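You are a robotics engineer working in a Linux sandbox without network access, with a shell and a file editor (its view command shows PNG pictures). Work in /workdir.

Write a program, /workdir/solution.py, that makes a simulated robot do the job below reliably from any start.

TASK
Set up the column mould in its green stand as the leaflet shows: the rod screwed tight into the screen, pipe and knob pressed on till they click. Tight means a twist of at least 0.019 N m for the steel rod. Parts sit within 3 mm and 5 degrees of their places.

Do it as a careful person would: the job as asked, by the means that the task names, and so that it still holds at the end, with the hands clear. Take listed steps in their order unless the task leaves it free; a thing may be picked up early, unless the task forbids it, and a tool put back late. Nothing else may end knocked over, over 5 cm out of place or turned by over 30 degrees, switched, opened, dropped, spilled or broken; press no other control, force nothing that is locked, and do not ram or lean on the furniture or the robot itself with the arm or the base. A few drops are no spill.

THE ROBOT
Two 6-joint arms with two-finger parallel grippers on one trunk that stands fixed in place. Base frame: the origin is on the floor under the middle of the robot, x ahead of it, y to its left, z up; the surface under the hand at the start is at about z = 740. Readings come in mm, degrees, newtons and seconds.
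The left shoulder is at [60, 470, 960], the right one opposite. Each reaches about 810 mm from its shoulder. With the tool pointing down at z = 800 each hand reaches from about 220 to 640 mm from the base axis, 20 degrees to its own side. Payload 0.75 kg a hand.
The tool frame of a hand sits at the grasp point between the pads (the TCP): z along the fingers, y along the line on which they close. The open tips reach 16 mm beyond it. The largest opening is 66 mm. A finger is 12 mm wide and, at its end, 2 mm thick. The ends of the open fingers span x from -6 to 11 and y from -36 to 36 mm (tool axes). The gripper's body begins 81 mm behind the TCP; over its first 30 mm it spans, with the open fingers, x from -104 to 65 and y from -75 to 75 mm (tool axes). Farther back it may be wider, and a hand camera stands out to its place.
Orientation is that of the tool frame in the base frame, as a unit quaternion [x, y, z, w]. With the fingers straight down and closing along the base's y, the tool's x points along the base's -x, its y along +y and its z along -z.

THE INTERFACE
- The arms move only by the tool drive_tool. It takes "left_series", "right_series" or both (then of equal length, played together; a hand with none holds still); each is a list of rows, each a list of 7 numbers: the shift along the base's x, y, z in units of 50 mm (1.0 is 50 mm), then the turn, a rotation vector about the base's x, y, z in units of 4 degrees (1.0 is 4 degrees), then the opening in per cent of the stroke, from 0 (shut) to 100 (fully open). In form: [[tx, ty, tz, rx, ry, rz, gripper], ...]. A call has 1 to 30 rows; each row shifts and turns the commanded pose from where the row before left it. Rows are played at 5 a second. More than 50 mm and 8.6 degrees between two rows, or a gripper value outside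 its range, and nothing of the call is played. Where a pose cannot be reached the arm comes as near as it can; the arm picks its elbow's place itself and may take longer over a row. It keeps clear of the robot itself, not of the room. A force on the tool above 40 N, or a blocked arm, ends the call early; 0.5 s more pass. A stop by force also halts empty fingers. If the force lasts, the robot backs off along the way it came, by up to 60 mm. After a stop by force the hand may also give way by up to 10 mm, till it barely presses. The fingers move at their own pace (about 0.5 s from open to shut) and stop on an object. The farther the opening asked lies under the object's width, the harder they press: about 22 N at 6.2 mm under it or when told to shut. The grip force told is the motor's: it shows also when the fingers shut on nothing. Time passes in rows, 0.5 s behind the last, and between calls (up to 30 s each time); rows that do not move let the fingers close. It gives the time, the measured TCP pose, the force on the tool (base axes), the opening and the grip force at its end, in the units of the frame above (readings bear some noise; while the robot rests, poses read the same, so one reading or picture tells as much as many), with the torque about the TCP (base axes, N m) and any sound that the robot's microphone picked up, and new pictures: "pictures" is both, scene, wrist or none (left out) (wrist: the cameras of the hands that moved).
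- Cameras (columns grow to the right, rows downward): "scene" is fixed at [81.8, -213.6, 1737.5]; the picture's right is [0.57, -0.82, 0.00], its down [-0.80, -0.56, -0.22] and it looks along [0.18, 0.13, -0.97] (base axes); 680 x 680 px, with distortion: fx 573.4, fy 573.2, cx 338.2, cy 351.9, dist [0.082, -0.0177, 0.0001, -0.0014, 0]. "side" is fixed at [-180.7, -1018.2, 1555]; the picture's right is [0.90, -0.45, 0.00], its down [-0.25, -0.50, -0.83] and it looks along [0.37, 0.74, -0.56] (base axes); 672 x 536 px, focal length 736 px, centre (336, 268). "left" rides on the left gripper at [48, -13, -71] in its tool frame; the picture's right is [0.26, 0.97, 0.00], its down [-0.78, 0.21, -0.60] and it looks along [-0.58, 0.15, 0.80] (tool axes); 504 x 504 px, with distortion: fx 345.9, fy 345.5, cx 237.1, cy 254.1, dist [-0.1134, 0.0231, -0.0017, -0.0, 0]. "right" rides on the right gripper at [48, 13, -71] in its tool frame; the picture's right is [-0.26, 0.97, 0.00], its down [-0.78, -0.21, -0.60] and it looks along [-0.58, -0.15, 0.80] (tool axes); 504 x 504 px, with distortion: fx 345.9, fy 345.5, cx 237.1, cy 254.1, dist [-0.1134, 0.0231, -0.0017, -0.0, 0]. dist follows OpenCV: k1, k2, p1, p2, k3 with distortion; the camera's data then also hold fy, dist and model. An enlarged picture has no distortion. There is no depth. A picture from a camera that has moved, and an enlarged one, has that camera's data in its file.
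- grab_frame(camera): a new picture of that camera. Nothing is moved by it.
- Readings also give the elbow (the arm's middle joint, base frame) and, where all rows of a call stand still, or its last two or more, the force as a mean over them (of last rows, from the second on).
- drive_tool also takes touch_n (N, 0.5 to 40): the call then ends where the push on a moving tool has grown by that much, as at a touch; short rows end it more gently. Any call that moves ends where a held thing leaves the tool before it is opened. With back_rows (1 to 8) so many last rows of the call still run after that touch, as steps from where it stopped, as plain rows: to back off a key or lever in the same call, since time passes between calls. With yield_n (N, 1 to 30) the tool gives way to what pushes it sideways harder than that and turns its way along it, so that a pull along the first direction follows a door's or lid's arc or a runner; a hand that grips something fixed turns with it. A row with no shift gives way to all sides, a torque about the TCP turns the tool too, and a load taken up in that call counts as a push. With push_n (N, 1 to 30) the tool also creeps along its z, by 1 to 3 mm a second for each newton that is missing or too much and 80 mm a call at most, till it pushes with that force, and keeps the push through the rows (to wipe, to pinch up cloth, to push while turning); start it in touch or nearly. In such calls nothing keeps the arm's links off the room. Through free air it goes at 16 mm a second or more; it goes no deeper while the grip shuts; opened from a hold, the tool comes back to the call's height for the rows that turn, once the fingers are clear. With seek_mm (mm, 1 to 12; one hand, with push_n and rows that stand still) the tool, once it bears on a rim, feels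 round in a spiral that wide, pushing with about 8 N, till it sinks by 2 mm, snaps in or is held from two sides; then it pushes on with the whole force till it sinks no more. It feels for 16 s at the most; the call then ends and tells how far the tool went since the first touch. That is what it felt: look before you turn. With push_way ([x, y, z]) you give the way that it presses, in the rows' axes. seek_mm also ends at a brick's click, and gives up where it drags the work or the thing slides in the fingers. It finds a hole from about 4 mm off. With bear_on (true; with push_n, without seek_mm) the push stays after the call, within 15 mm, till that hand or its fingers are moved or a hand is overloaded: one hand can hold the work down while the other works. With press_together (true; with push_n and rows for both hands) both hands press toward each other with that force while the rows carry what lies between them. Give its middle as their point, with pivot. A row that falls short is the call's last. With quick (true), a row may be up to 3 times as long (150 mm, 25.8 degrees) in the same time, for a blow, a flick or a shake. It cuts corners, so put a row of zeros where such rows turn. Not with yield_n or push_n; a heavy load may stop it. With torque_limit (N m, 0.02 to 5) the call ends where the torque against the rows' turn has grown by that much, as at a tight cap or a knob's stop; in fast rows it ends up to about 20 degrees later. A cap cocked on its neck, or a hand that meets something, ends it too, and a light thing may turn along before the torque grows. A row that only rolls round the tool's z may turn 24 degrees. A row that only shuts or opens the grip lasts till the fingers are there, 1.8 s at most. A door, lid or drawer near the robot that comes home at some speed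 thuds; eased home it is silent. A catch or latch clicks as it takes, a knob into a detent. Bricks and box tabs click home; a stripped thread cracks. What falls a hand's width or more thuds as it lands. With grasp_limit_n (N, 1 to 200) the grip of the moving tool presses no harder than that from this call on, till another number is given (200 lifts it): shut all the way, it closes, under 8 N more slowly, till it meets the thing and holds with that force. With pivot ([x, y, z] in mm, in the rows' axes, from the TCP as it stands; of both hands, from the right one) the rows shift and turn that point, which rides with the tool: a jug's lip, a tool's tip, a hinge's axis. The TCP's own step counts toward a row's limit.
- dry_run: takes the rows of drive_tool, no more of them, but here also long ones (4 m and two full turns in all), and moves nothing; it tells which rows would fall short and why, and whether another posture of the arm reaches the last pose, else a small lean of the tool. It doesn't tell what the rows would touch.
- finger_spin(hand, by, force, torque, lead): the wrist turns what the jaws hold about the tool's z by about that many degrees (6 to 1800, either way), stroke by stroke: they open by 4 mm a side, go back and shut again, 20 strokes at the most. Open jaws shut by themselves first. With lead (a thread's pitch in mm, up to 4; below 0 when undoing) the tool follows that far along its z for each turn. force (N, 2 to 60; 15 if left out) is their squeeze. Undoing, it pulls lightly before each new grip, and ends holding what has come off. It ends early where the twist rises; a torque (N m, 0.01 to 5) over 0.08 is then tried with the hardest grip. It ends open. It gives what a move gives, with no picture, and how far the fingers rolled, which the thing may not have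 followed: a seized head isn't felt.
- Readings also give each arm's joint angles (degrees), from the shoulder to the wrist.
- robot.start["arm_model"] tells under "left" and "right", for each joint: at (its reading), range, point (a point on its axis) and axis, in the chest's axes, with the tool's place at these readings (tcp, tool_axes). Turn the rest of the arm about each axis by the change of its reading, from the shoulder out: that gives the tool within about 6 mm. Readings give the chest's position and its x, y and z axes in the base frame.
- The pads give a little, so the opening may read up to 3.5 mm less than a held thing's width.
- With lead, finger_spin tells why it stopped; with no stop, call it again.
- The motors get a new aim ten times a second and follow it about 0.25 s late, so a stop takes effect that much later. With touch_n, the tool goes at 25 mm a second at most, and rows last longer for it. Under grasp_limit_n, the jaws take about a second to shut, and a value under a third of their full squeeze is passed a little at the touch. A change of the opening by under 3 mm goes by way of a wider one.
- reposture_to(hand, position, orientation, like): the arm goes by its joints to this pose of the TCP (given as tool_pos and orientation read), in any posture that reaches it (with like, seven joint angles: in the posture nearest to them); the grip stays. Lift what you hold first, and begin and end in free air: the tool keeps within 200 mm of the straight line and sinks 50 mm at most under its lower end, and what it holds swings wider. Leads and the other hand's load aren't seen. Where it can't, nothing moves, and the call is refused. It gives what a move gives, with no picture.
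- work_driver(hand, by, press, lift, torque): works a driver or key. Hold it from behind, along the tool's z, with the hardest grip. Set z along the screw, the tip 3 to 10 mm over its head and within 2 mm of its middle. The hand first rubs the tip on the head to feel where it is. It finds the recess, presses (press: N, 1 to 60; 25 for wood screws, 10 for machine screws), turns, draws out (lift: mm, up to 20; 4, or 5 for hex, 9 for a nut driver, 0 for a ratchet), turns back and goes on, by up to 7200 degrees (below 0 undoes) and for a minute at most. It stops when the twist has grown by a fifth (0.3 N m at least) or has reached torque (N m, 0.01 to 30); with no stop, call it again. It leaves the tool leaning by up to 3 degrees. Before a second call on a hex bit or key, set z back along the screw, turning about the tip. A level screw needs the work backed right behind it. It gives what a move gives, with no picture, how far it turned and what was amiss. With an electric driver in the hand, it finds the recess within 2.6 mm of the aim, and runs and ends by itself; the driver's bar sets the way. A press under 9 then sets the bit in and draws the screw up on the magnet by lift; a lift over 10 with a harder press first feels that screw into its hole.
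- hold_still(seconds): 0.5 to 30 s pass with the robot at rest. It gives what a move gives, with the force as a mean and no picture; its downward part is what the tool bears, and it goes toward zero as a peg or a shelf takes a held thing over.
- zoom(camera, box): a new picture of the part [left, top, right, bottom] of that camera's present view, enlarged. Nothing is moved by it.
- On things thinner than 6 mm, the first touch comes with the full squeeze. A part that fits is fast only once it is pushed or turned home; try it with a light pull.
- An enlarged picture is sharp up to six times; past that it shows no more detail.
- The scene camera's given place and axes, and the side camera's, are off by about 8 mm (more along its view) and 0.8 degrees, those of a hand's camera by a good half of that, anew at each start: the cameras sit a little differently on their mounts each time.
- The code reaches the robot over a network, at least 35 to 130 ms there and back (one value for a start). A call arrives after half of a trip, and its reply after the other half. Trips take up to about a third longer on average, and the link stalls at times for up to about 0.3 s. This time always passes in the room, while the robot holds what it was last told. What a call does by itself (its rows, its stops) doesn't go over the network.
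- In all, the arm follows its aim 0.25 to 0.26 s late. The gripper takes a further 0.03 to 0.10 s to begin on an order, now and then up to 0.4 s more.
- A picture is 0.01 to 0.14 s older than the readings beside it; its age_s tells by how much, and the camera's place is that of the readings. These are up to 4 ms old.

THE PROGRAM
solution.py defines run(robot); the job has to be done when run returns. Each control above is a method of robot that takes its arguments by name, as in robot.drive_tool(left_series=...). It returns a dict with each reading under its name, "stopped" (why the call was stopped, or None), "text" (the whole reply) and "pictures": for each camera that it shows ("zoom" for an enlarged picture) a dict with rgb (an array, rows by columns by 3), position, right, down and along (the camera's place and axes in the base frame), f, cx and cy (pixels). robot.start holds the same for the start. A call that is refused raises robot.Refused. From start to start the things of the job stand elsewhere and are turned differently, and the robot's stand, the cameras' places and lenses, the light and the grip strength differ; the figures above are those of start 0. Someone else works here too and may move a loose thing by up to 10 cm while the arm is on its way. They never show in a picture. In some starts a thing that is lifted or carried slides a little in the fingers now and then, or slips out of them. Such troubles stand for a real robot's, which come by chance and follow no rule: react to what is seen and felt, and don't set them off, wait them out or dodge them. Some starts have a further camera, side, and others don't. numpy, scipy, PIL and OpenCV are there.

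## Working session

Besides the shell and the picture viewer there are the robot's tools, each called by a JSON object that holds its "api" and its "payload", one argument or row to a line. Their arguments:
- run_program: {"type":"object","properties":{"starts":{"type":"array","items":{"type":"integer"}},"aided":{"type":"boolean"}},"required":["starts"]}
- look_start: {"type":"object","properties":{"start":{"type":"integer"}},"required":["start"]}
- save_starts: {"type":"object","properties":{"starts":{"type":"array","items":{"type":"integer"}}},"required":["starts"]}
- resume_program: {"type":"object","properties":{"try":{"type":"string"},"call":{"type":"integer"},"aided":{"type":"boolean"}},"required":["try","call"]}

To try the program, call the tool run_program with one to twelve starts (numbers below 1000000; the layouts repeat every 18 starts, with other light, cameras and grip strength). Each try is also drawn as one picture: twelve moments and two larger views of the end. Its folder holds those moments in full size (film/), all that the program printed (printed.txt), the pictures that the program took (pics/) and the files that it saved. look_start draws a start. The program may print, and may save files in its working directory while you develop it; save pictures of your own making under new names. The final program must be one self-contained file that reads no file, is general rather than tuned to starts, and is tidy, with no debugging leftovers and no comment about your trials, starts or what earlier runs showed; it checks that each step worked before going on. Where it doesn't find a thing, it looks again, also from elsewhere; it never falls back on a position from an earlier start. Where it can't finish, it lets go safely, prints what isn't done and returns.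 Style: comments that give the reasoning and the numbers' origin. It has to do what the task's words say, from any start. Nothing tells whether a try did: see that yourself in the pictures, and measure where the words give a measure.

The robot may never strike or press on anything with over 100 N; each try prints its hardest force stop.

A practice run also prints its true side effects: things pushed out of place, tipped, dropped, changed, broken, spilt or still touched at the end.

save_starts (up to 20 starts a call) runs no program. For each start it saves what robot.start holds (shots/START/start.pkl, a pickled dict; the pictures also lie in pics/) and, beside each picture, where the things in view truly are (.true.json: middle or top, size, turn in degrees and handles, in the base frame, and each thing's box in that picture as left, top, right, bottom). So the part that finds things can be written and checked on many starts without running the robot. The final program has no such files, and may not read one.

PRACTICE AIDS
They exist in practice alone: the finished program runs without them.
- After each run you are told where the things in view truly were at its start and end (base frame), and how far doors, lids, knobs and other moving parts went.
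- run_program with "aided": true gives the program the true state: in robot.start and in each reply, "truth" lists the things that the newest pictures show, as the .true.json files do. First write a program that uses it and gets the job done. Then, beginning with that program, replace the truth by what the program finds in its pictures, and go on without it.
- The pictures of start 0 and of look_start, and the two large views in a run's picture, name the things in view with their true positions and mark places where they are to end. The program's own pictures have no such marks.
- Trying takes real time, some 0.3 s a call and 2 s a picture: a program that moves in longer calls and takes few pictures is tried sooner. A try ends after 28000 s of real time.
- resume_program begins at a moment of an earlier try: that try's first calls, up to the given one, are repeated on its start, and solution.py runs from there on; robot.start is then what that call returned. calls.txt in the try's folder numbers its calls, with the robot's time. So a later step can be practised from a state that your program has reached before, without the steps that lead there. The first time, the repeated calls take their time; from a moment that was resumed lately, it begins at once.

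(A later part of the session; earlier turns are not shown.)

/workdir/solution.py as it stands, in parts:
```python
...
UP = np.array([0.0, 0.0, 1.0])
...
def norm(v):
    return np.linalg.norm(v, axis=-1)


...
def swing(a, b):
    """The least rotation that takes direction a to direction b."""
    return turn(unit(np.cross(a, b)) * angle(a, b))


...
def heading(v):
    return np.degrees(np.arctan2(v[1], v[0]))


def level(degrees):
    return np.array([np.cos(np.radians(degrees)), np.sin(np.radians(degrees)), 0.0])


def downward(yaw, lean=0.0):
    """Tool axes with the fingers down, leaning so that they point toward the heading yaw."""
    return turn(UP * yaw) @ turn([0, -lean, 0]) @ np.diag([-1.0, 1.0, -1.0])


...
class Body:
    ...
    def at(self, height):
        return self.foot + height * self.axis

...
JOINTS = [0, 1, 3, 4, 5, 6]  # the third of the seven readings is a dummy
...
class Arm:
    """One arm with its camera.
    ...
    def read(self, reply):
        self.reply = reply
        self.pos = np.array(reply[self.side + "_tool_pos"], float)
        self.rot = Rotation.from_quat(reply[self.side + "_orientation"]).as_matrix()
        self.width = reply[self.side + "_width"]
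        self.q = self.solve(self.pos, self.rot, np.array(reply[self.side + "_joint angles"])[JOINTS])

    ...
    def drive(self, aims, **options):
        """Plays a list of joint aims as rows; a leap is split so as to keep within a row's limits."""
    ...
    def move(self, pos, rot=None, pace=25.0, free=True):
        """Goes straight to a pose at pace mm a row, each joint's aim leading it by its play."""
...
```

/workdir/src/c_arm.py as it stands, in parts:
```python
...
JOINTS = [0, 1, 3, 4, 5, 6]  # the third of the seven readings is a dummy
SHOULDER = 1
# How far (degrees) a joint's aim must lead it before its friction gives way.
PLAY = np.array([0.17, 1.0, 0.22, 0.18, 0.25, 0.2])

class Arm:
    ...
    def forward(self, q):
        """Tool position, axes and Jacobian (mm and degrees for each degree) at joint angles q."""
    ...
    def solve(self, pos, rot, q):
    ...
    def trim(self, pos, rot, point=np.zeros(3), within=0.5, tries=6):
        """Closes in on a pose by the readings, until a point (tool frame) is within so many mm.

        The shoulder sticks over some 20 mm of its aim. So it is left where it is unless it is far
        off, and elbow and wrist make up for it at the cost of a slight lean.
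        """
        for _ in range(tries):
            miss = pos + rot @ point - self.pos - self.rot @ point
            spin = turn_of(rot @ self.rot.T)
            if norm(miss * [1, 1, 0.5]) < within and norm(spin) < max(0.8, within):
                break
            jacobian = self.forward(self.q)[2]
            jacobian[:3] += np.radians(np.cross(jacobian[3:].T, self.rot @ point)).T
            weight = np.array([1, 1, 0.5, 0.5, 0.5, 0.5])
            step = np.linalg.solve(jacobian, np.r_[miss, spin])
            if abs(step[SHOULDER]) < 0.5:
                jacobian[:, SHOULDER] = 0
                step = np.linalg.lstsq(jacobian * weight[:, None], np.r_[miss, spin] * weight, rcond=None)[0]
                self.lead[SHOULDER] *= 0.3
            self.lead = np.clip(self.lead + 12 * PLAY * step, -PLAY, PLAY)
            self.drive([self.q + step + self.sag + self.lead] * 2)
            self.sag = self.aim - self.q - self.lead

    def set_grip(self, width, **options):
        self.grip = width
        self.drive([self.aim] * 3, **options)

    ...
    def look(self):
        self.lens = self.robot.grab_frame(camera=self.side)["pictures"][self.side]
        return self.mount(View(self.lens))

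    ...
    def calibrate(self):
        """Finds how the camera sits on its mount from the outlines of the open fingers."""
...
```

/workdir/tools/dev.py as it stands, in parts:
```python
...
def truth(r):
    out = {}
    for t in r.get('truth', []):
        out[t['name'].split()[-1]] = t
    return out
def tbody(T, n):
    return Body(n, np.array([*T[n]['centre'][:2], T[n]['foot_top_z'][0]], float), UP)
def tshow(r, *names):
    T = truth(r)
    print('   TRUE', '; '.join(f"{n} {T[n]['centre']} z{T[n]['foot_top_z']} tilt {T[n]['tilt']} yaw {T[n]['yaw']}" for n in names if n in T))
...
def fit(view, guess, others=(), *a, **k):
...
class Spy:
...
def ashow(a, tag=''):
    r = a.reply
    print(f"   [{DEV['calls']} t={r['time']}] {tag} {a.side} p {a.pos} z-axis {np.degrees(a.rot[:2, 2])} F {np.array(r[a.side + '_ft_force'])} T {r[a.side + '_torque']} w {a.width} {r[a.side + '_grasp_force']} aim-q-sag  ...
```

{"api": "run_program", "payload": {
  "starts": [0],
  "aided": true
}}

```text
start 0: the program ran to its end; ended at 146 s after 135 calls; force stops 0; side effects: none; picture: runs/009_start0/film.png
truly, at the start (base frame, mm): iron stand middle [402.0, -37.0, 752.0], turned 5.0 degrees; end cup middle [474.0, 163.0, 753.0], turned 149.0 degrees; flower screen middle [324.0, -408.0, 751.0], turned -115.0 degrees; rod guide middle [285.0, -298.0, 750.0], turned -140.0 degrees; pouring collar middle [241.0, 115.0, 760.0], turned -49.0 degrees; steel rod middle [398.0, -278.0, 843.0], turned -90.0 degrees; mould pipe middle [253.0, -13.0, 795.0], turned -131.0 degrees; pull knob middle [402.0, -410.0, 751.0], turned -21.0 degrees; rod holder middle [398.0, -278.0, 764.0], turned -90.0 degrees; column mould leaflet middle [644.0, -205.0, 873.0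], turned -100.0 degrees
truly, at the end (base frame, mm): iron stand middle [388.0, -123.0, 752.0], turned 5.0 degrees; end cup middle [474.0, 163.0, 753.0], turned 149.0 degrees; flower screen middle [324.0, -408.0, 751.0], turned -115.0 degrees; rod guide middle [285.0, -298.0, 750.0], turned -140.0 degrees; pouring collar middle [241.0, 115.0, 760.0], turned -49.0 degrees; steel rod middle [398.0, -278.0, 843.0], turned -90.0 degrees; mould pipe middle [253.0, -13.0, 795.0], turned -131.0 degrees; pull knob middle [402.0, -410.0, 751.0], turned -21.0 degrees; rod holder middle [398.0, -278.0, 764.0], turned -90.0 degrees; column mould leaflet middle [644.0, -205.0, 873.0], turned -100.0 degrees
11]
   TRUE stand [388.0, -123.0, 752.0] z[740.0, 764.0] tilt 0 yaw 5.0
   [121 t=122.7]  right p [384.2 -52.2 785.6] z-axis [ 0.23 -1.78] F [ 4.8  6.9 -5.6] T [-0.07, -0.04, 0.01] w 0.0 17.2 aim-q-sag [ 0.08 -1.49  0.06  0.   -0.27 -0.31]
   TRUE stand [388.0, -123.0, 752.0] z[740.0, 764.0] tilt 0 yaw 5.0
   [122 t=124.0]  right p [385.2 -52.9 795.1] z-axis [ 0.52 -2.36] F [-0.6 -0.9 -7. ] T [0.25, -0.23, 0.06] w 0.0 17.4 aim-q-sag [ 0.1  -1.75  0.54  0.28 -0.69 -0.29]
   TRUE stand [388.0, -123.0, 752.0] z[740.0, 764.0] tilt 0 yaw 5.0
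   [123 t=125.4]  right p [383.7 -53.2 804.7] z-axis [ 0.12 -2.1 ] F [ 7.6 11.1 -6.1] T [-0.11, 0.0, 0.0] w 0.0 17.1 aim-q-sag [ 0.09 -1.56  0.44  0.12 -0.46 -0.17]
   TRUE stand [388.0, -123.0, 752.0] z[740.0, 764.0] tilt 0 yaw 5.0
   [124 t=126.8]  right p [384.7 -52.3 814.6] z-axis [ 0.12 -2.1 ] F [ 2.5  3.9 -7.4] T [0.06, -0.02, -0.04] w 0.0 17.0 aim-q-sag [ 0.18 -1.84  0.5   0.03 -0.69 -0.14]
   TRUE stand [388.0, -123.0, 752.0] z[740.0, 764.0] tilt 0 yaw 5.0
   [127 t=131.3]  right p [373.5 -66.  768.8] z-axis [ 0.63 -1.67] F [11.6 14.5 -5.4] T [-0.29, 0.15, 0.05] w 0.0 17.4 aim-q-sag [ 0.14 -1.41  1.02  0.27 -1.05 -0.04]
   TRUE stand [388.0, -123.0, 752.0] z[740.0, 764.0] tilt 0 yaw 5.0
   [128 t=133.1]  right p [360.2 -80.7 770.4] z-axis [ 0.86 -1.02] F [10.1 13.5 -5.6] T [-0.15, 0.07, 0.08] w 0.0 17.9 aim-q-sag [ 0.07 -0.86  0.31  0.04 -0.23  0.2 ]
   TRUE stand [388.0, -123.0, 752.0] z[740.0, 764.0] tilt 0 yaw 5.0
   [129 t=134.9]  right p [347.3 -95.2 770.6] z-axis [ 0.64 -0.95] F [ 9.4 14.8 -5.7] T [-0.2, 0.13, 0.05] w 0.0 17.2 aim-q-sag [-0.07 -0.96  0.57 -0.6  -0.47  0.33]
   TRUE stand [388.0, -123.0, 752.0] z[740.0, 764.0] tilt 0 yaw 5.0
   [130 t=136.7]  right p [ 336.3 -113.9  770.1] z-axis [ 0.56 -1.17] F [ 7.9 11.9 -5.2] T [-0.23, 0.25, -0.06] w 0.0 17.4 aim-q-sag [ 0.07 -0.89  0.33 -0.53 -0.5   0.49]
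   TRUE stand [388.0, -123.0, 752.0] z[740.0, 764.0] tilt 0 yaw 5.0
   [131 t=138.4]  right p [ 324.1 -128.8  770.3] z-axis [ 0.78 -1.24] F [ 8.7 10.3 -6.3] T [-0.23, 0.2, -0.02] w 0.0 17.7 aim-q-sag [ 0.22 -0.92  0.45 -0.24 -0.53  0.53]
   TRUE stand [388.0, -123.0, 752.0] z[740.0, 764.0] tilt 0 yaw 5.0
   [132 t=140.2]  right p [ 311.5 -144.9  771.9] z-axis [ 0.93 -1.17] F [ 8.8 10.2 -6.7] T [-0.26, 0.27, -0.03] w 0.0 17.0 aim-q-sag [ 0.2  -0.57  0.21 -0.14 -0.5   0.44]
   TRUE stand [388.0, -123.0, 752.0] z[740.0, 764.0] tilt 0 yaw 5.0
   TRUE stand [388.0, -123.0, 752.0] z[740.0, 764.0] tilt 0 yaw 5.0
```

```bash
cd /workdir; head -56 runs/007_start0/printed.txt | cut -c1-210 | grep -v '^   \[.* -\?[369]\?0 right'
```

```text
head: cannot open 'runs/007_start0/printed.txt' for reading: No such file or directory
```

```bash
cd /workdir; head -50 runs/009_start0/printed.txt | cut -c1-210 | grep -v '^   \[.* -\?[369]\?0 right'
```

```text
True [ 47.53  12.99 -63.9 ] True [ 47.59 -14.58 -76.  ]
True [ 47.53  12.97 -63.96]
   v0008 fit stand [404.19 -39.67 740.08] tilt [-2.31 -0.17] q 0.88 moved [ 2.19 -2.67  0.08]
   v0010 fit stand [404.29 -39.74 740.15] tilt [-0.72 -0.38] q 0.92 moved [ 2.29 -2.74  0.15]
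   v0012 fit stand [404.18 -39.75 739.88] tilt [-0.46 -0.46] q 0.97 moved [ 2.18 -2.75 -0.12]
   v0014 fit stand [404.48 -39.76 740.1 ] tilt [ 0.2  -0.19] q 0.95 moved [ 2.48 -2.76  0.1 ]
   v0016 fit stand [403.93 -39.34 739.82] tilt [-0.53 -0.45] q 0.86 moved [ 1.93 -2.34 -0.18]
   v0018 fit stand [404.43 -39.31 740.1 ] tilt [-1.41 -0.54] q 0.96 moved [ 2.43 -2.31  0.1 ]
   v0020 fit stand [404.3  -39.25 740.35] tilt [-1.8  -0.41] q 0.87 moved [ 2.3  -2.25  0.35]
   v0022 fit stand [404.52 -39.79 740.11] tilt [-2.38  0.15] q 0.93 moved [ 2.52 -2.79  0.11]
   v0024 fit stand [404.02 -39.31 740.18] tilt [-2.42  2.02] q 0.91 moved [ 2.02 -2.31  0.18]
   v0026 fit stand [404.39 -39.48 740.15] tilt [-2.04  2.94] q 0.97 moved [ 2.39 -2.48  0.15]
   v0028 fit stand [404.09 -39.8  740.07] tilt [-1.39 -0.44] q 0.89 moved [ 2.09 -2.8   0.07]
[1.9 0.9 4.5] [-0.9 -0.7 -1.3] [-1.4 -0.8  0.1] [0.8 0.5 0.1] [-0.3  0.   0.1] [-0.11 -0.31  0.4 ]
   v0034 fit stand [404.1  -37.76 739.84] tilt [-0.83  1.28] q 0.99 moved [ 0.01  2.04 -0.22]
[ 0.4  0.3 -2.3] [-1.1 -1.4 -0.2] [ 1.2  2.1 -0.1] [ 0.2 -1.2 -0.1] [ 0.8  0.7 -0. ] [-1.1 -0.5  0.1] [-0.1  1.8  0.4] [0.1  0.05 0.14]
   v0042 fit stand [403.81 -37.86 740.05] tilt [-0.8   1.31] q 1.00 moved [-0.29 -0.1   0.2 ]
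[-0.7 -3.3  1.7] [-1.  -0.5 -0.4] [2.2 3.4 2.4] [-1.6 -1.9 -2.9] [1.1 0.1 3.8] [ 0.8  2.1 -0.4] [-0.  -0.5 -1.4] [ 0.    0.   -0.11]
   v0050 fit stand [403.54 -37.35 740.1 ] tilt [-0.89  1.4 ] q 1.00 moved [-0.26  0.51  0.06]
[-0.  -1.6 -3.2] [-1.1  0.4 -0.8] [-0.6 -0.6 -0.4] [ 0.1 -0.8 -0. ] [-1.5  1.5  0.4] [ 2.  -0.5  0.5] [-1.6  0.6 -1. ] [0.   0.26 0.09]
   v0058 fit stand [403.77 -37.36 740.19] tilt [-0.79  1.31] q 1.00 moved [ 0.22 -0.01  0.09]
[2.7 1.  2.6] [-1.3  0.7  0.4] [ 0.9 -0.7 -0.2] [-0.7  0.6 -0.3] [-0.7 -2.4  0.6] [ 0.   2.4 -0.4] [ 0.6 -0.5 -0.4] [-0.   -0.26  0.25]
   v0066 fit stand [403.52 -36.95 740.47] tilt [-0.76  1.34] q 0.99 moved [-0.25  0.41  0.28]
[-0.6 -2.3  1.3] [ 0.3  0.4 -0.2] [1.4 1.7 3. ] [ 0.4  1.3 -0.5] [-0.3 -1.2 -0.6] [-0.1  2.   1.7] [ 0.4 -0.7 -1.6] [-0.16 -0.2   0.09]
   v0074 fit stand [403.78 -37.6  739.85] tilt [-0.91  1.29] q 0.99 moved [ 0.25 -0.65 -0.63]
[-1.7 -2.9 -2.4] [ 0.  -1.  -0.3] [ 0.2  1.3 -2.4] [-1.3 -0.3 -0.7] [-0.1 -0.2  0.8] [ 1.7  0.6 -0.3] [-0.5  0.8 -0.3] [ 0.16  0.2  -0.11]
   v0082 fit stand [403.76 -37.77 740.02] tilt [-0.82  1.26] q 0.99 moved [-0.01 -0.17  0.17]
[ 0.9 -0.6  1.1] [-0.  -0.8 -2.6] [-1.7 -0.6  1.8] [1.3 1.6 0.9] [ 0.8 -1.6 -0.6] [-2.6 -0.8 -0.3] [1.5 1.4 2.6] [ 0.31 -0.11 -0.11]
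   v0090 fit stand [403.47 -38.03 739.87] tilt [-0.74  1.37] q 0.99 moved [-0.3  -0.25 -0.15]
[0.5 2.  0.6] [ 0.  -0.6 -0.1] [-0.8 -1.8 -0.2] [ 1.   2.8 -0. ] [-2.1 -2.9 -0.1] [1.4 0.9 1.4] [1.2 3.3 1.1] [ 0.71 -0.42 -0.01]
   v0098 fit stand [403.81 -37.76 740.02] tilt [-0.83  1.33] q 1.00 moved [0.35 0.27 0.15]
[-3.  -4.  -4.4] [-0.5 -2.1 -0.5] [1.9 4.  3.3] [ 1.6 -0.4 -1.6] [-1.3 -1.4  0.3] [2.2 2.3 0.9] [-2.2 -1.1 -0.3] [-0.46  0.42 -0.11]
   v0106 fit stand [403.65 -37.68 739.89] tilt [-0.8   1.29] q 1.00 moved [-0.17  0.08 -0.12]
   v0110 fit stand [408.74 -27.27 736.61] tilt [-1.16  0.7 ] q 0.13 moved [ 5.1  10.41 -3.29]
   v0118 fit stand [413.83 -25.59 734.03] tilt [-1.32 -0.89] q 0.19 moved [ 5.08  1.68 -2.57]
   [118 t=118.2]  right p [385.8 -51.2 768.7] z-axis [ 1.26 -0.92] F [ 1.4  0.8 -2. ] T [0.33, -0.12, -0.03] w 29.8 0.1 aim-q-sag [ 0.02  0.   -0.22 -0.18  0.25  0.2 ]
   [119 t=119.7]  right p [385.8 -51.3 768.8] z-axis [ 1.22 -1.03] F [ 0.   1.8 -2.1] T [0.18, -0.1, 0.03] w 0.0 17.0 aim-q-sag [ 0.02 -0.05 -0.1  -0.14  0.07  0.07]
   [120 t=121.1]  right p [384.2 -53.6 774.1] z-axis [ 0.52 -2.  ] F [-0.7  0.6 -7.6] T [0.23, -0.26, 0.01] w 0.0 17.8 aim-q-sag [ 0.03 -1.44 -0.37  0.41  0.1  -0.11]
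   TRUE stand [388.0, -123.0, 752.0] z[740.0, 764.0] tilt 0 yaw 5.0
```

```bash
cd /workdir; cat > exp/t2.py <<'EOF'
def run(robot):
    robot = Spy(robot); T = truth(robot.start)
    R, L = Arm(robot, 'right'), Arm(robot, 'left')
    L.move(np.array([330, 500, 1060.]), downward(0))
    st = tbody(T, 'stand'); yaw = heading(st.foot - R.shoulder)
    R.move(st.at(260), downward(yaw)); R.move(st.at(120), downward(yaw))
    q0 = R.aim.copy(); log = []
    for d in np.r_[np.arange(0, 2, .1), np.arange(2, 0, -.1), np.arange(0, 1.2, .1)]:
        R.drive([q0 + d * np.array([1, 0, -1, 1, 1, 1])]); a = R.q.copy(); ra = R.reply
        R.read(robot.hold_still(seconds=1.0))
        log.append((d, a - q0, R.q - q0, np.array(R.reply['right_joint angles'])[JOINTS] - q0, R.reply['right_ft_force'], R.reply['right_torque']))
    pickle.dump(log, open('log.pkl', 'wb'))
EOF
cat src/[abc]_*.py tools/dev.py exp/t2.py > solution.py
```

```text
(no output)
```

{"api": "run_program", "payload": {
  "starts": [0],
  "aided": true
}}

```text
start 0: the program ran to its end; ended at 132 s after 107 calls; force stops 0; side effects: none; picture: runs/010_start0/film.png
truly, at the start (base frame, mm): iron stand middle [402.0, -37.0, 752.0], turned 5.0 degrees; end cup middle [474.0, 163.0, 753.0], turned 149.0 degrees; flower screen middle [324.0, -408.0, 751.0], turned -115.0 degrees; rod guide middle [285.0, -298.0, 750.0], turned -140.0 degrees; pouring collar middle [241.0, 115.0, 760.0], turned -49.0 degrees; steel rod middle [398.0, -278.0, 843.0], turned -90.0 degrees; mould pipe middle [253.0, -13.0, 795.0], turned -131.0 degrees; pull knob middle [402.0, -410.0, 751.0], turned -21.0 degrees; rod holder middle [398.0, -278.0, 764.0], turned -90.0 degrees; column mould leaflet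 middle [644.0, -205.0, 873.0], turned -100.0 degrees
truly, at the end (base frame, mm): iron stand middle [402.0, -37.0, 752.0], turned 5.0 degrees; end cup middle [474.0, 163.0, 753.0], turned 149.0 degrees; flower screen middle [324.0, -408.0, 751.0], turned -115.0 degrees; rod guide middle [285.0, -298.0, 750.0], turned -140.0 degrees; pouring collar middle [241.0, 115.0, 760.0], turned -49.0 degrees; steel rod middle [398.0, -278.0, 843.0], turned -90.0 degrees; mould pipe middle [253.0, -13.0, 795.0], turned -131.0 degrees; pull knob middle [402.0, -410.0, 751.0], turned -21.0 degrees; rod holder middle [398.0, -278.0, 764.0], turned -90.0 degrees; column mould leaflet middle [644.0, -205.0, 873.0], turned -100.0 degrees
```

```bash
cd /workdir; D=$(ls -d runs/* | tail -1); python3 - $D <<'EOF'
import pickle,numpy as np,sys
np.set_printoptions(precision=2, suppress=True, linewidth=220,floatmode='fixed',sign=' ')
for l in pickle.load(open(sys.argv[1]+'/log.pkl','rb'))[4:48]: print('%.1f'%l[0],l[1],l[2],l[3][2:])
EOF
```

```text
0.4 [ 0.32 -0.62  0.99  0.33 -0.51  0.26] [ 0.33 -0.37  0.42  0.49  0.12  0.23] [ 0.49  0.49  0.09  0.14]
0.5 [ 0.31 -0.39  0.46  0.59  0.05  0.19] [ 0.31 -0.39  0.47  0.59  0.03  0.20] [ 0.49  0.59  0.09  0.14]
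0.6 [ 0.45 -0.33  0.33  0.64  0.21  0.16] [ 0.46 -0.32  0.33  0.64  0.20  0.18] [ 0.39  0.59  0.09  0.24]
0.7 [ 0.53 -0.34  0.41  0.65  0.14  0.25] [ 0.57 -0.36  0.45  0.65  0.12  0.29] [ 0.39  0.59  0.09  0.34]
0.8 [ 0.63 -0.37  0.46  1.01  0.07  0.67] [ 0.63 -0.35  0.42  1.01  0.10  0.68] [ 0.29  0.99  0.19  0.64]
0.9 [ 0.72 -0.20  0.16  0.96  0.36  0.67] [ 0.71 -0.31  0.32  1.01  0.15  0.66] [ 0.19  0.99  0.19  0.64]
1.0 [ 0.89 -0.22 -0.01  0.96  0.54  0.84] [ 0.90 -0.21 -0.01  0.96  0.53  0.86] [-0.01  0.99  0.49  0.74]
1.1 [ 0.97 -0.18 -0.10  0.96  0.60  0.92] [ 0.98 -0.14 -0.19  0.96  0.65  0.94] [-0.01  0.99  0.49  0.84]
1.2 [ 1.21 -0.20 -0.12  0.96  0.64  1.17] [ 1.23 -0.19 -0.12  0.96  0.63  1.18] [-0.11  0.99  0.59  1.04]
1.3 [ 1.17 -0.29  0.08  1.59  0.47  1.10] [ 1.17 -0.26  0.01  1.59  0.50  1.10] [-0.11  1.59  0.59  1.04]
1.4 [ 1.20 -0.22 -0.09  1.49  0.61  1.16] [ 1.18 -0.26 -0.02  1.59  0.54  1.11] [-0.21  1.59  0.69  1.04]
1.5 [ 1.33 -0.25 -0.12  1.49  0.68  1.03] [ 1.35 -0.20 -0.25  1.49  0.76  1.05] [-0.31  1.59  0.79  1.04]
1.6 [ 1.49 -0.23 -0.22  1.49  0.76  1.18] [ 1.44 -0.15 -0.40  1.64  0.91  1.11] [-0.51  1.59  0.89  1.14]
1.7 [ 1.58 -0.12 -0.46  1.65  0.94  1.25] [ 1.59 -0.09 -0.57  1.65  1.02  1.26] [-0.61  1.59  0.99  1.34]
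1.8 [ 1.61 -0.08 -0.71  2.07  1.18  1.56] [ 1.60 -0.08 -0.75  2.17  1.17  1.52] [-0.71  2.09  1.19  1.54]
1.9 [ 1.59 -0.01 -0.90  2.22  1.35  1.66] [ 1.63 -0.08 -0.80  2.17  1.22  1.71] [-0.81  2.09  1.29  1.64]
2.0 [ 1.78 -0.15 -0.73  2.17  1.21  1.86] [ 1.83 -0.12 -0.82  2.17  1.28  1.91] [-1.01  2.09  1.39  1.84]
1.9 [ 1.83 -0.10 -0.86  2.17  1.29  1.92] [ 1.85 -0.06 -0.94  2.17  1.33  1.93] [-1.01  2.09  1.39  1.84]
1.8 [ 1.78 -0.07 -0.92  2.17  1.33  1.86] [ 1.76 -0.11 -0.89  2.17  1.33  1.84] [-1.01  2.09  1.39  1.84]
1.7 [ 1.63 -0.06 -0.96  2.17  1.36  1.71] [ 1.59 -0.05 -0.96  2.17  1.35  1.68] [-1.11  2.09  1.39  1.74]
1.6 [ 1.60 -0.11 -0.47  1.75  0.87  1.65] [ 1.60  0.01 -0.62  1.70  1.07  1.77] [-0.61  1.69  0.99  1.74]
1.5 [ 1.60  0.06 -0.60  1.70  0.99  1.76] [ 1.59  0.07 -0.63  1.70  1.01  1.76] [-0.51  1.69  0.99  1.74]
1.4 [ 1.44  0.02 -0.52  1.70  0.96  1.71] [ 1.43 -0.01 -0.43  1.70  0.89  1.70] [-0.51  1.69  0.89  1.64]
1.3 [ 1.35  0.07 -0.57  1.70  0.95  1.62] [ 1.34  0.04 -0.47  1.70  0.89  1.61] [-0.51  1.69  0.89  1.64]
1.2 [ 1.14 -0.02 -0.24  1.75  0.57  1.40] [ 1.13  0.00 -0.26  1.75  0.56  1.39] [-0.31  1.69  0.59  1.44]
1.1 [ 1.15  0.06 -0.35  1.28  0.71  1.15] [ 1.15  0.08 -0.37  1.28  0.70  1.14] [-0.31  1.29  0.59  1.14]
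1.0 [ 1.09  0.07 -0.31  1.28  0.66  0.98] [ 1.07  0.08 -0.27  1.28  0.61  1.07] [-0.21  1.29  0.59  1.04]
0.9 [ 0.87  0.03 -0.16  1.33  0.39  0.85] [ 0.88  0.15 -0.32  1.28  0.59  0.87] [-0.21  1.29  0.49  0.84]
0.8 [ 0.81  0.15 -0.29  1.28  0.56  0.80] [ 0.80  0.16 -0.27  1.28  0.52  0.79] [-0.11  1.29  0.39  0.74]
0.7 [ 0.78  0.05 -0.02  0.86  0.34  0.76] [ 0.76  0.01  0.12  0.86  0.25  0.74] [-0.01  0.89  0.29  0.74]
0.6 [ 0.66  0.02  0.07  0.86  0.28  0.64] [ 0.65  0.03  0.10  0.86  0.23  0.73] [-0.01  0.89  0.29  0.74]
0.5 [ 0.45  0.07  0.13  0.86  0.17  0.64] [ 0.44  0.03  0.27  0.86  0.07  0.62] [ 0.09  0.79  0.19  0.64]
0.4 [ 0.37 -0.01  0.34  0.86  0.04  0.45] [ 0.36  0.00  0.38  0.86 -0.01  0.54] [ 0.19  0.79  0.09  0.44]
0.3 [ 0.18  0.07  0.30  0.85 -0.01  0.26] [ 0.14  0.06  0.38  0.85 -0.06  0.22] [ 0.29  0.79 -0.01  0.34]
0.2 [ 0.17  0.09  0.27  0.49  0.06  0.33] [ 0.16  0.08  0.32  0.49  0.01  0.32] [ 0.29  0.49 -0.01  0.24]
0.1 [ 0.09  0.06  0.44  0.43 -0.19  0.36] [ 0.07  0.03  0.54  0.43 -0.25  0.35] [ 0.39  0.49 -0.11  0.24]
0.0 [-0.14  0.15  0.58  0.54 -0.21  0.11] [-0.15  0.16  0.61  0.54 -0.25  0.10] [ 0.69  0.49 -0.31  0.14]
0.1 [-0.15  0.17  0.62  0.54 -0.26  0.10] [-0.10  0.12  0.70  0.38 -0.35  0.19] [ 0.69  0.39 -0.31  0.14]
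0.2 [ 0.02  0.08  0.77  0.38 -0.37  0.21] [ 0.03  0.06  0.80  0.38 -0.39  0.22] [ 0.69  0.39 -0.31  0.14]
0.3 [ 0.12  0.05  0.81  0.38 -0.39  0.30] [ 0.13  0.04  0.84  0.38 -0.41  0.31] [ 0.69  0.39 -0.31  0.24]
0.4 [ 0.31  0.08  0.78  0.38 -0.39  0.50] [ 0.33  0.08  0.76  0.38 -0.37  0.51] [ 0.69  0.39 -0.31  0.44]
0.5 [ 0.41  0.11  0.75  0.44 -0.28  0.59] [ 0.43  0.10  0.72  0.44 -0.25  0.60] [ 0.69  0.39 -0.31  0.54]
0.6 [ 0.38  0.09  0.72  0.80 -0.29  0.57] [ 0.40  0.09  0.75  0.80 -0.31  0.59] [ 0.69  0.79 -0.31  0.54]
0.7 [ 0.48 -0.00  0.89  0.80 -0.37  0.57] [ 0.50  0.04  0.76  0.80 -0.27  0.59] [ 0.59  0.79 -0.21  0.54]
```

```bash
cd /workdir; python3 - <<'EOF'
s=open('src/c_arm.py').read()
s=s.replace("PLAY = np.array([0.17, 1.0, 0.22, 0.18, 0.25, 0.2])","PLAY = np.array([0.1, 1.0, 0.2, 0.1, 0.12, 0.12])")
s=s.replace("""            self.lead = np.clip(self.lead + 12 * PLAY * step, -PLAY, PLAY)
            self.drive([self.q + step + self.sag + self.lead] * 2)""","""            self.lead[SHOULDER] = np.clip(self.lead[SHOULDER] + 3 * step[SHOULDER], -1, 1)
            self.drive([self.q + GAIN[0] * step + self.sag + self.lead] * 2)""")
s=s.replace("SHOULDER = 1\n","SHOULDER = 1\nGAIN = [0.8]\n")
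open('src/c_arm.py','w').write(s)
EOF
cat > exp/t1.py <<'EOF'
def run(robot):
    robot = Spy(robot); T = truth(robot.start)
    R, L = Arm(robot, 'right'), Arm(robot, 'left')
    R.calibrate(), L.calibrate()
    L.move(np.array([330, 500, 1060.]), downward(0))
    st = tbody(T, 'stand'); yaw = heading(st.foot - R.shoulder)
    R.move(st.at(260), downward(yaw)); R.move(st.at(140), downward(yaw))
    for var in range(3):
      rng = np.random.default_rng(0); GAIN[0] = (0.9, 0.6, 0.8)[var]; print('variant', var)
      for i in range(8):
        p = st.at(130) + rng.normal(0, 10 if i < 4 else 2, 3); rot = downward(yaw); pt = np.array([0, 0, 100.])
        R.move(p, rot); e = [R.pos + R.rot @ pt - p - rot @ pt]
        for k in range(8):
            if norm(e[-1] * [1, 1, .3]) < 0.5: break
            if var < 2: R.trim(p, rot, pt, 0.01, 1)
            else:
                cp, cr, _ = R.forward(R.aim); R.drive([R.solve(cp - 0.8 * e[-1], cr, R.aim)] * 2); R.sag = R.aim - R.q - R.lead
            e.append(R.pos + R.rot @ pt - p - rot @ pt)
        print(norm(np.array(e)[:, :2]).round(1), np.array(e)[:, 2].round(1))
    b, q = fit(R.look(), tbody(truth(robot.last), 'stand'), slack=15)
    R.move(b.at(60), downward(yaw + 90)); st = tbody(truth(robot.last), 'stand'); R.move(st.at(100))
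    b, q = fit(R.look(), st, slack=15); yaw = heading(st.foot - R.shoulder)
    rot = swing(UP, b.axis) @ downward(yaw + 90)
    p = b.at(60) + 33 * rot[:, 1]
    R.grip = 30; R.move(p, rot); R.trim(p, rot, within=1); b, q = fit(R.look(), b, slack=8)
    p = b.at(32) + 33 * rot[:, 1] - 3 * rot[:, 0]
    R.move(p, rot, 8); R.trim(p, rot, within=1); b, q = fit(R.look(), b); ashow(R)
    R.set_grip(0); ashow(R)
    for i in range(3):
        R.move(p + UP * 15 * (i + 1), rot, 5, free=False); ashow(R); tshow(robot.last, 'stand')
    R.look()
    R.move(p, rot, 5, free=False)
    for i in range(4):
        R.move(p + level(yaw + 30) * 20 * (i + 1), rot, 5, free=False); ashow(R); tshow(robot.last, 'stand')
    R.move(R.pos, rot, free=False); R.set_grip(30); R.move(R.pos + UP * 150); tshow(robot.last, 'stand')
    print('.' * 3000)
EOF
cat src/[abc]_*.py tools/dev.py exp/t1.py > solution.py
```

```text
(no output)
```

{"api": "run_program", "payload": {
  "starts": [0],
  "aided": true
}}

```text
start 0: the program ran to its end; ended at 198 s after 186 calls; force stops 1, the hardest at 40 N; side effects: none; picture: runs/011_start0/film.png
truly, at the start (base frame, mm): iron stand middle [402.0, -37.0, 752.0], turned 5.0 degrees; end cup middle [474.0, 163.0, 753.0], turned 149.0 degrees; flower screen middle [324.0, -408.0, 751.0], turned -115.0 degrees; rod guide middle [285.0, -298.0, 750.0], turned -140.0 degrees; pouring collar middle [241.0, 115.0, 760.0], turned -49.0 degrees; steel rod middle [398.0, -278.0, 843.0], turned -90.0 degrees; mould pipe middle [253.0, -13.0, 795.0], turned -131.0 degrees; pull knob middle [402.0, -410.0, 751.0], turned -21.0 degrees; rod holder middle [398.0, -278.0, 764.0], turned -90.0 degrees; column mould leaflet middle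 [644.0, -205.0, 873.0], turned -100.0 degrees
truly, at the end (base frame, mm): iron stand middle [424.0, 23.0, 752.0], turned 3.0 degrees; end cup middle [474.0, 163.0, 753.0], turned 149.0 degrees; flower screen middle [324.0, -408.0, 751.0], turned -115.0 degrees; rod guide middle [285.0, -298.0, 750.0], turned -140.0 degrees; pouring collar middle [241.0, 115.0, 760.0], turned -49.0 degrees; steel rod middle [398.0, -278.0, 843.0], turned -90.0 degrees; mould pipe middle [253.0, -13.0, 795.0], turned -131.0 degrees; pull knob middle [402.0, -410.0, 751.0], turned -21.0 degrees; rod holder middle [398.0, -278.0, 764.0], turned -90.0 degrees; column mould leaflet middle [644.0, -205.0, 873.0], turned -100.0 degrees
......................................................................................................................................................................................................................................................................................................................................................................................................................................................................................................................................................................................................................................................................................................................................................................................................................................................................................................................................................................................................................................................................................................................................................................................................................................................................................................................................................................................................................................................................................................................................................................................................................................................................................................................................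.............................................................................................................................................................................................................................................................................................................................................................................................................................................................................................................................................................................................................................................................................................................................................................................................................................................................
```

```bash
cd /workdir; D=$(ls -d runs/* | tail -1); cut -c1-210 $D/printed.txt
```

```text
variant 0
[0.6 2.3 1.  1.1 0.8 0.8 1.7 1.7 0.4] [ 3.3  2.8  1.1  0.3  0.2  0.1 -0.1 -0.2 -0.2]
[3.4 0.4] [-5.4 -1. ]
[2.  0.6 0.5 0.3] [ 2.6 -0.1  0.3  0.4]
[2.  0.7 1.3 0.9 0.7 0.7 0.6 0.9 0.6] [-2.9  0.8 -0.6 -1.  -0.9 -0.8 -0.3  0.5  1. ]
[1.2 1.4 1.9 1.9 1.1 0.6 0.2 1.7 2.2] [ 4.   0.6  4.   4.   0.7 -1.4 -1.6 -0.2  0.1]
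[1.6 0.7 0.8 1.  1.2 1.1 0.7 1.4 1.3] [-5.3  1.4  1.5  1.6 -0.1  0.3  0.4 -2.3 -2.2]
[3.1 1.8 1.8 0.8 1.  1.2 1.2 0.5 1. ] [-1.   0.8  0.9 -0.1 -1.3 -0.3  0.6  0.9  0.9]
[0.4 2.1 0.9 0.1] [-5.  -3.9 -0.2  0.3]
variant 1
[0.5 1.5 1.3 1.3 1.4 1.6 0.8 0.7 0.8] [ 1.5  1.7  1.9  2.   1.9  0.7 -1.2 -1.7 -1.6]
[1.4 2.1 2.2 0.9 0.5 0.4] [ 0.5 -2.9 -2.8 -0.   0.3  0.4]
[2.6 2.2 2.8 1.5 2.  1.4 0.6 0.5 0.6] [ 4.6  2.8  3.2  2.1  0.9  0.1  0.  -0.1 -0.1]
[1.8 0.4 2.2 2.3 1.4 1.1 0.8 0.5 0.5] [-4.7 -1.8 -4.7 -4.2 -1.4 -0.3  0.1  0.5  0.8]
[3.4 1.9 2.2 2.2 1.9 0.5 0.4] [6.6 2.7 2.7 2.7 2.7 0.5 0.3]
[2.6 2.  0.8 0.9 1.6 0.8 0.3] [-2.1 -1.8  1.9  1.9  1.9  0.2  0.3]
[2.9 0.5] [-5.4  0.2]
[1.8 2.4 1.2 1.1 0.1] [-4.3 -4.  -1.  -0.7 -0.6]
variant 2
[1.5 1.1 0.7 1.5 1.1 0.4] [-0.   1.2  1.4 -0.4 -0.1  0.7]
[5.  1.1 2.1 0.3 0.5 1.7 2.  0.6 0.6] [ 3.8 -3.4 -3.2  2.2  2.6  2.7  0.8 -2.7 -2.4]
[1.1 0.4] [1.8 0.8]
[1.3 1.3 1.6 1.4 1.2 0.4 0.4 0.5 0.9] [-1.7 -1.5 -0.3  0.9  0.8  0.9  1.1  1.4  1.9]
[1.5 1.2 1.2 1.2 0.5 0.1] [-2.1 -0.6 -0.6 -0.8 -1.1 -1.4]
[3.5 0.8 1.1 1.4 1.2 1.5 1.2 1.1 1.6] [-0.8  2.1  1.5  1.4 -3.2 -3.2 -0.1  2.7  2.4]
[1.8 0.2] [-0.3  0.2]
[3.2 0.1] [-0.1 -1. ]
   v0160 fit stand [404.4  -39.67 740.26] tilt [-0.82 -0.51] q 0.86 moved [ 2.4  -2.67  0.26]
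   v0163 fit stand [403.82 -38.59 740.81] tilt [-0.21  0.78] q 0.84 moved [ 1.82 -1.59  0.81]
   v0166 fit stand [402.15 -35.56 739.52] tilt [-0.47  1.08] q 1.00 moved [-1.67  3.04 -1.29]
   v0173 fit stand [401.34 -34.27 739.15] tilt [-0.63 -0.04] q 0.84 moved [-0.81  1.29 -0.37]
   [173 t=175.8]  right p [379.  -59.2 771. ] z-axis [ 0.54 -0.19] F [-0.5 -0.4 -0.5] T [0.08, 0.03, 0.02] w 29.8 0.0 aim-q-sag [ 0.1   0.   -0.2  -0.1  -0.12  0.12]
   [174 t=177.4]  right p [379.1 -59.1 771. ] z-axis [ 0.65 -0.23] F [-0.5 -0.8  0.6] T [-0.22, 0.07, 0.0] w 6.7 21.6 aim-q-sag [ 0.06 -0.   -0.19  0.03 -0.09 -0.45]
   [175 t=178.9]  right p [375.9 -64.2 772.8] z-axis [-0.5  -1.77] F [ -0.3  -0.6 -14.7] T [0.43, -0.17, 0.01] w 6.7 22.5 aim-q-sag [ 0.16 -2.1  -1.07 -0.01  0.88 -0.35]
   TRUE stand [399.0, -41.0, 753.0] z[740.0, 766.0] tilt 1 yaw 6.0
   [176 t=180.9]  right p [373.5 -67.7 776.9] z-axis [-1.61 -3.2 ] F [  2.2   3.6 -20.4] T [0.25, -0.15, 0.01] w 6.7 21.9 aim-q-sag [ 0.18 -3.55 -0.63  0.05  0.07 -0.35]
   TRUE stand [395.0, -45.0, 756.0] z[738.0, 773.0] tilt 3 yaw 6.0
   [177 t=183.5]  right p [371.3 -70.3 780.4] z-axis [-2.35 -4.27] F [  7.8   9.1 -25.5] T [0.11, -0.14, 0.06] w 6.7 22.3 aim-q-sag [ 0.14 -4.81 -0.69  0.18  0.09 -0.54]
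   TRUE stand [393.0, -48.0, 758.0] z[737.0, 778.0] tilt 5 yaw 6.0
   [180 t=187.3]  right p [382.1 -50.  770.9] z-axis [-0.78 -2.52] F [-18.2 -30.   12.5] T [0.46, -0.2, -0.11] w 6.9 21.8 aim-q-sag [ 0.71  1.23 -0.89  0.37 -1.41 -0.71]
   TRUE stand [405.0, -28.0, 752.0] z[740.0, 764.0] tilt 0 yaw 4.0
   [181 t=189.5]  right p [388.9 -32.4 771. ] z-axis [-0.4  -2.42] F [-17.5 -30.6  12.5] T [0.37, -0.37, -0.11] w 6.9 21.2 aim-q-sag [ 1.06  1.45 -1.29  0.62 -0.91 -1.06]
   TRUE stand [413.0, -11.0, 752.0] z[740.0, 764.0] tilt 0 yaw 4.0
   [182 t=191.6]  right p [395.2 -13.  771.1] z-axis [ 0.11 -2.36] F [-15.6 -30.2  10.5] T [0.41, -0.34, -0.23] w 6.8 22.4 aim-q-sag [ 1.19  1.49 -1.35  0.98 -0.56 -1.38]
   TRUE stand [419.0, 9.0, 752.0] z[740.0, 764.0] tilt 0 yaw 4.0
   [183 drive_tool t=193.4] stopped=stopped in row 7 (right hand): the force on the tool passed its limit at 40 N (the readings are from after the stop); the commanded pose is now the measured one ['stops so fa
   [183 t=193.4]  right p [399.5   0.5 771.3] z-axis [ 0.27 -2.55] F [-7.7 -9.2 -5.9] T [0.35, -0.35, -0.04] w 6.8 21.5 aim-q-sag [-0. -0.  0.  0.  0. -0.]
   TRUE stand [424.0, 22.0, 752.0] z[740.0, 764.0] tilt 0 yaw 3.0
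   [184 drive_tool t=194.4] stopped=None ['stops so far: 1, the hardest at 40 N']
   [185 drive_tool t=195.8] stopped=None ['stops so far: 1, the hardest at 40 N']
   [186 drive_tool t=197.9] stopped=None ['right hand out of reach, approached as far as the arm can: row 7 (row 7: the arm is stretched; short by 11.0 mm and 0.0 degrees)', 'stops so far: 1, the hardest at 40 
   TRUE stand [424.0, 23.0, 752.0] z[740.0, 764.0] tilt 0 yaw 3.0
..................................................................................................................................................................................................................
```

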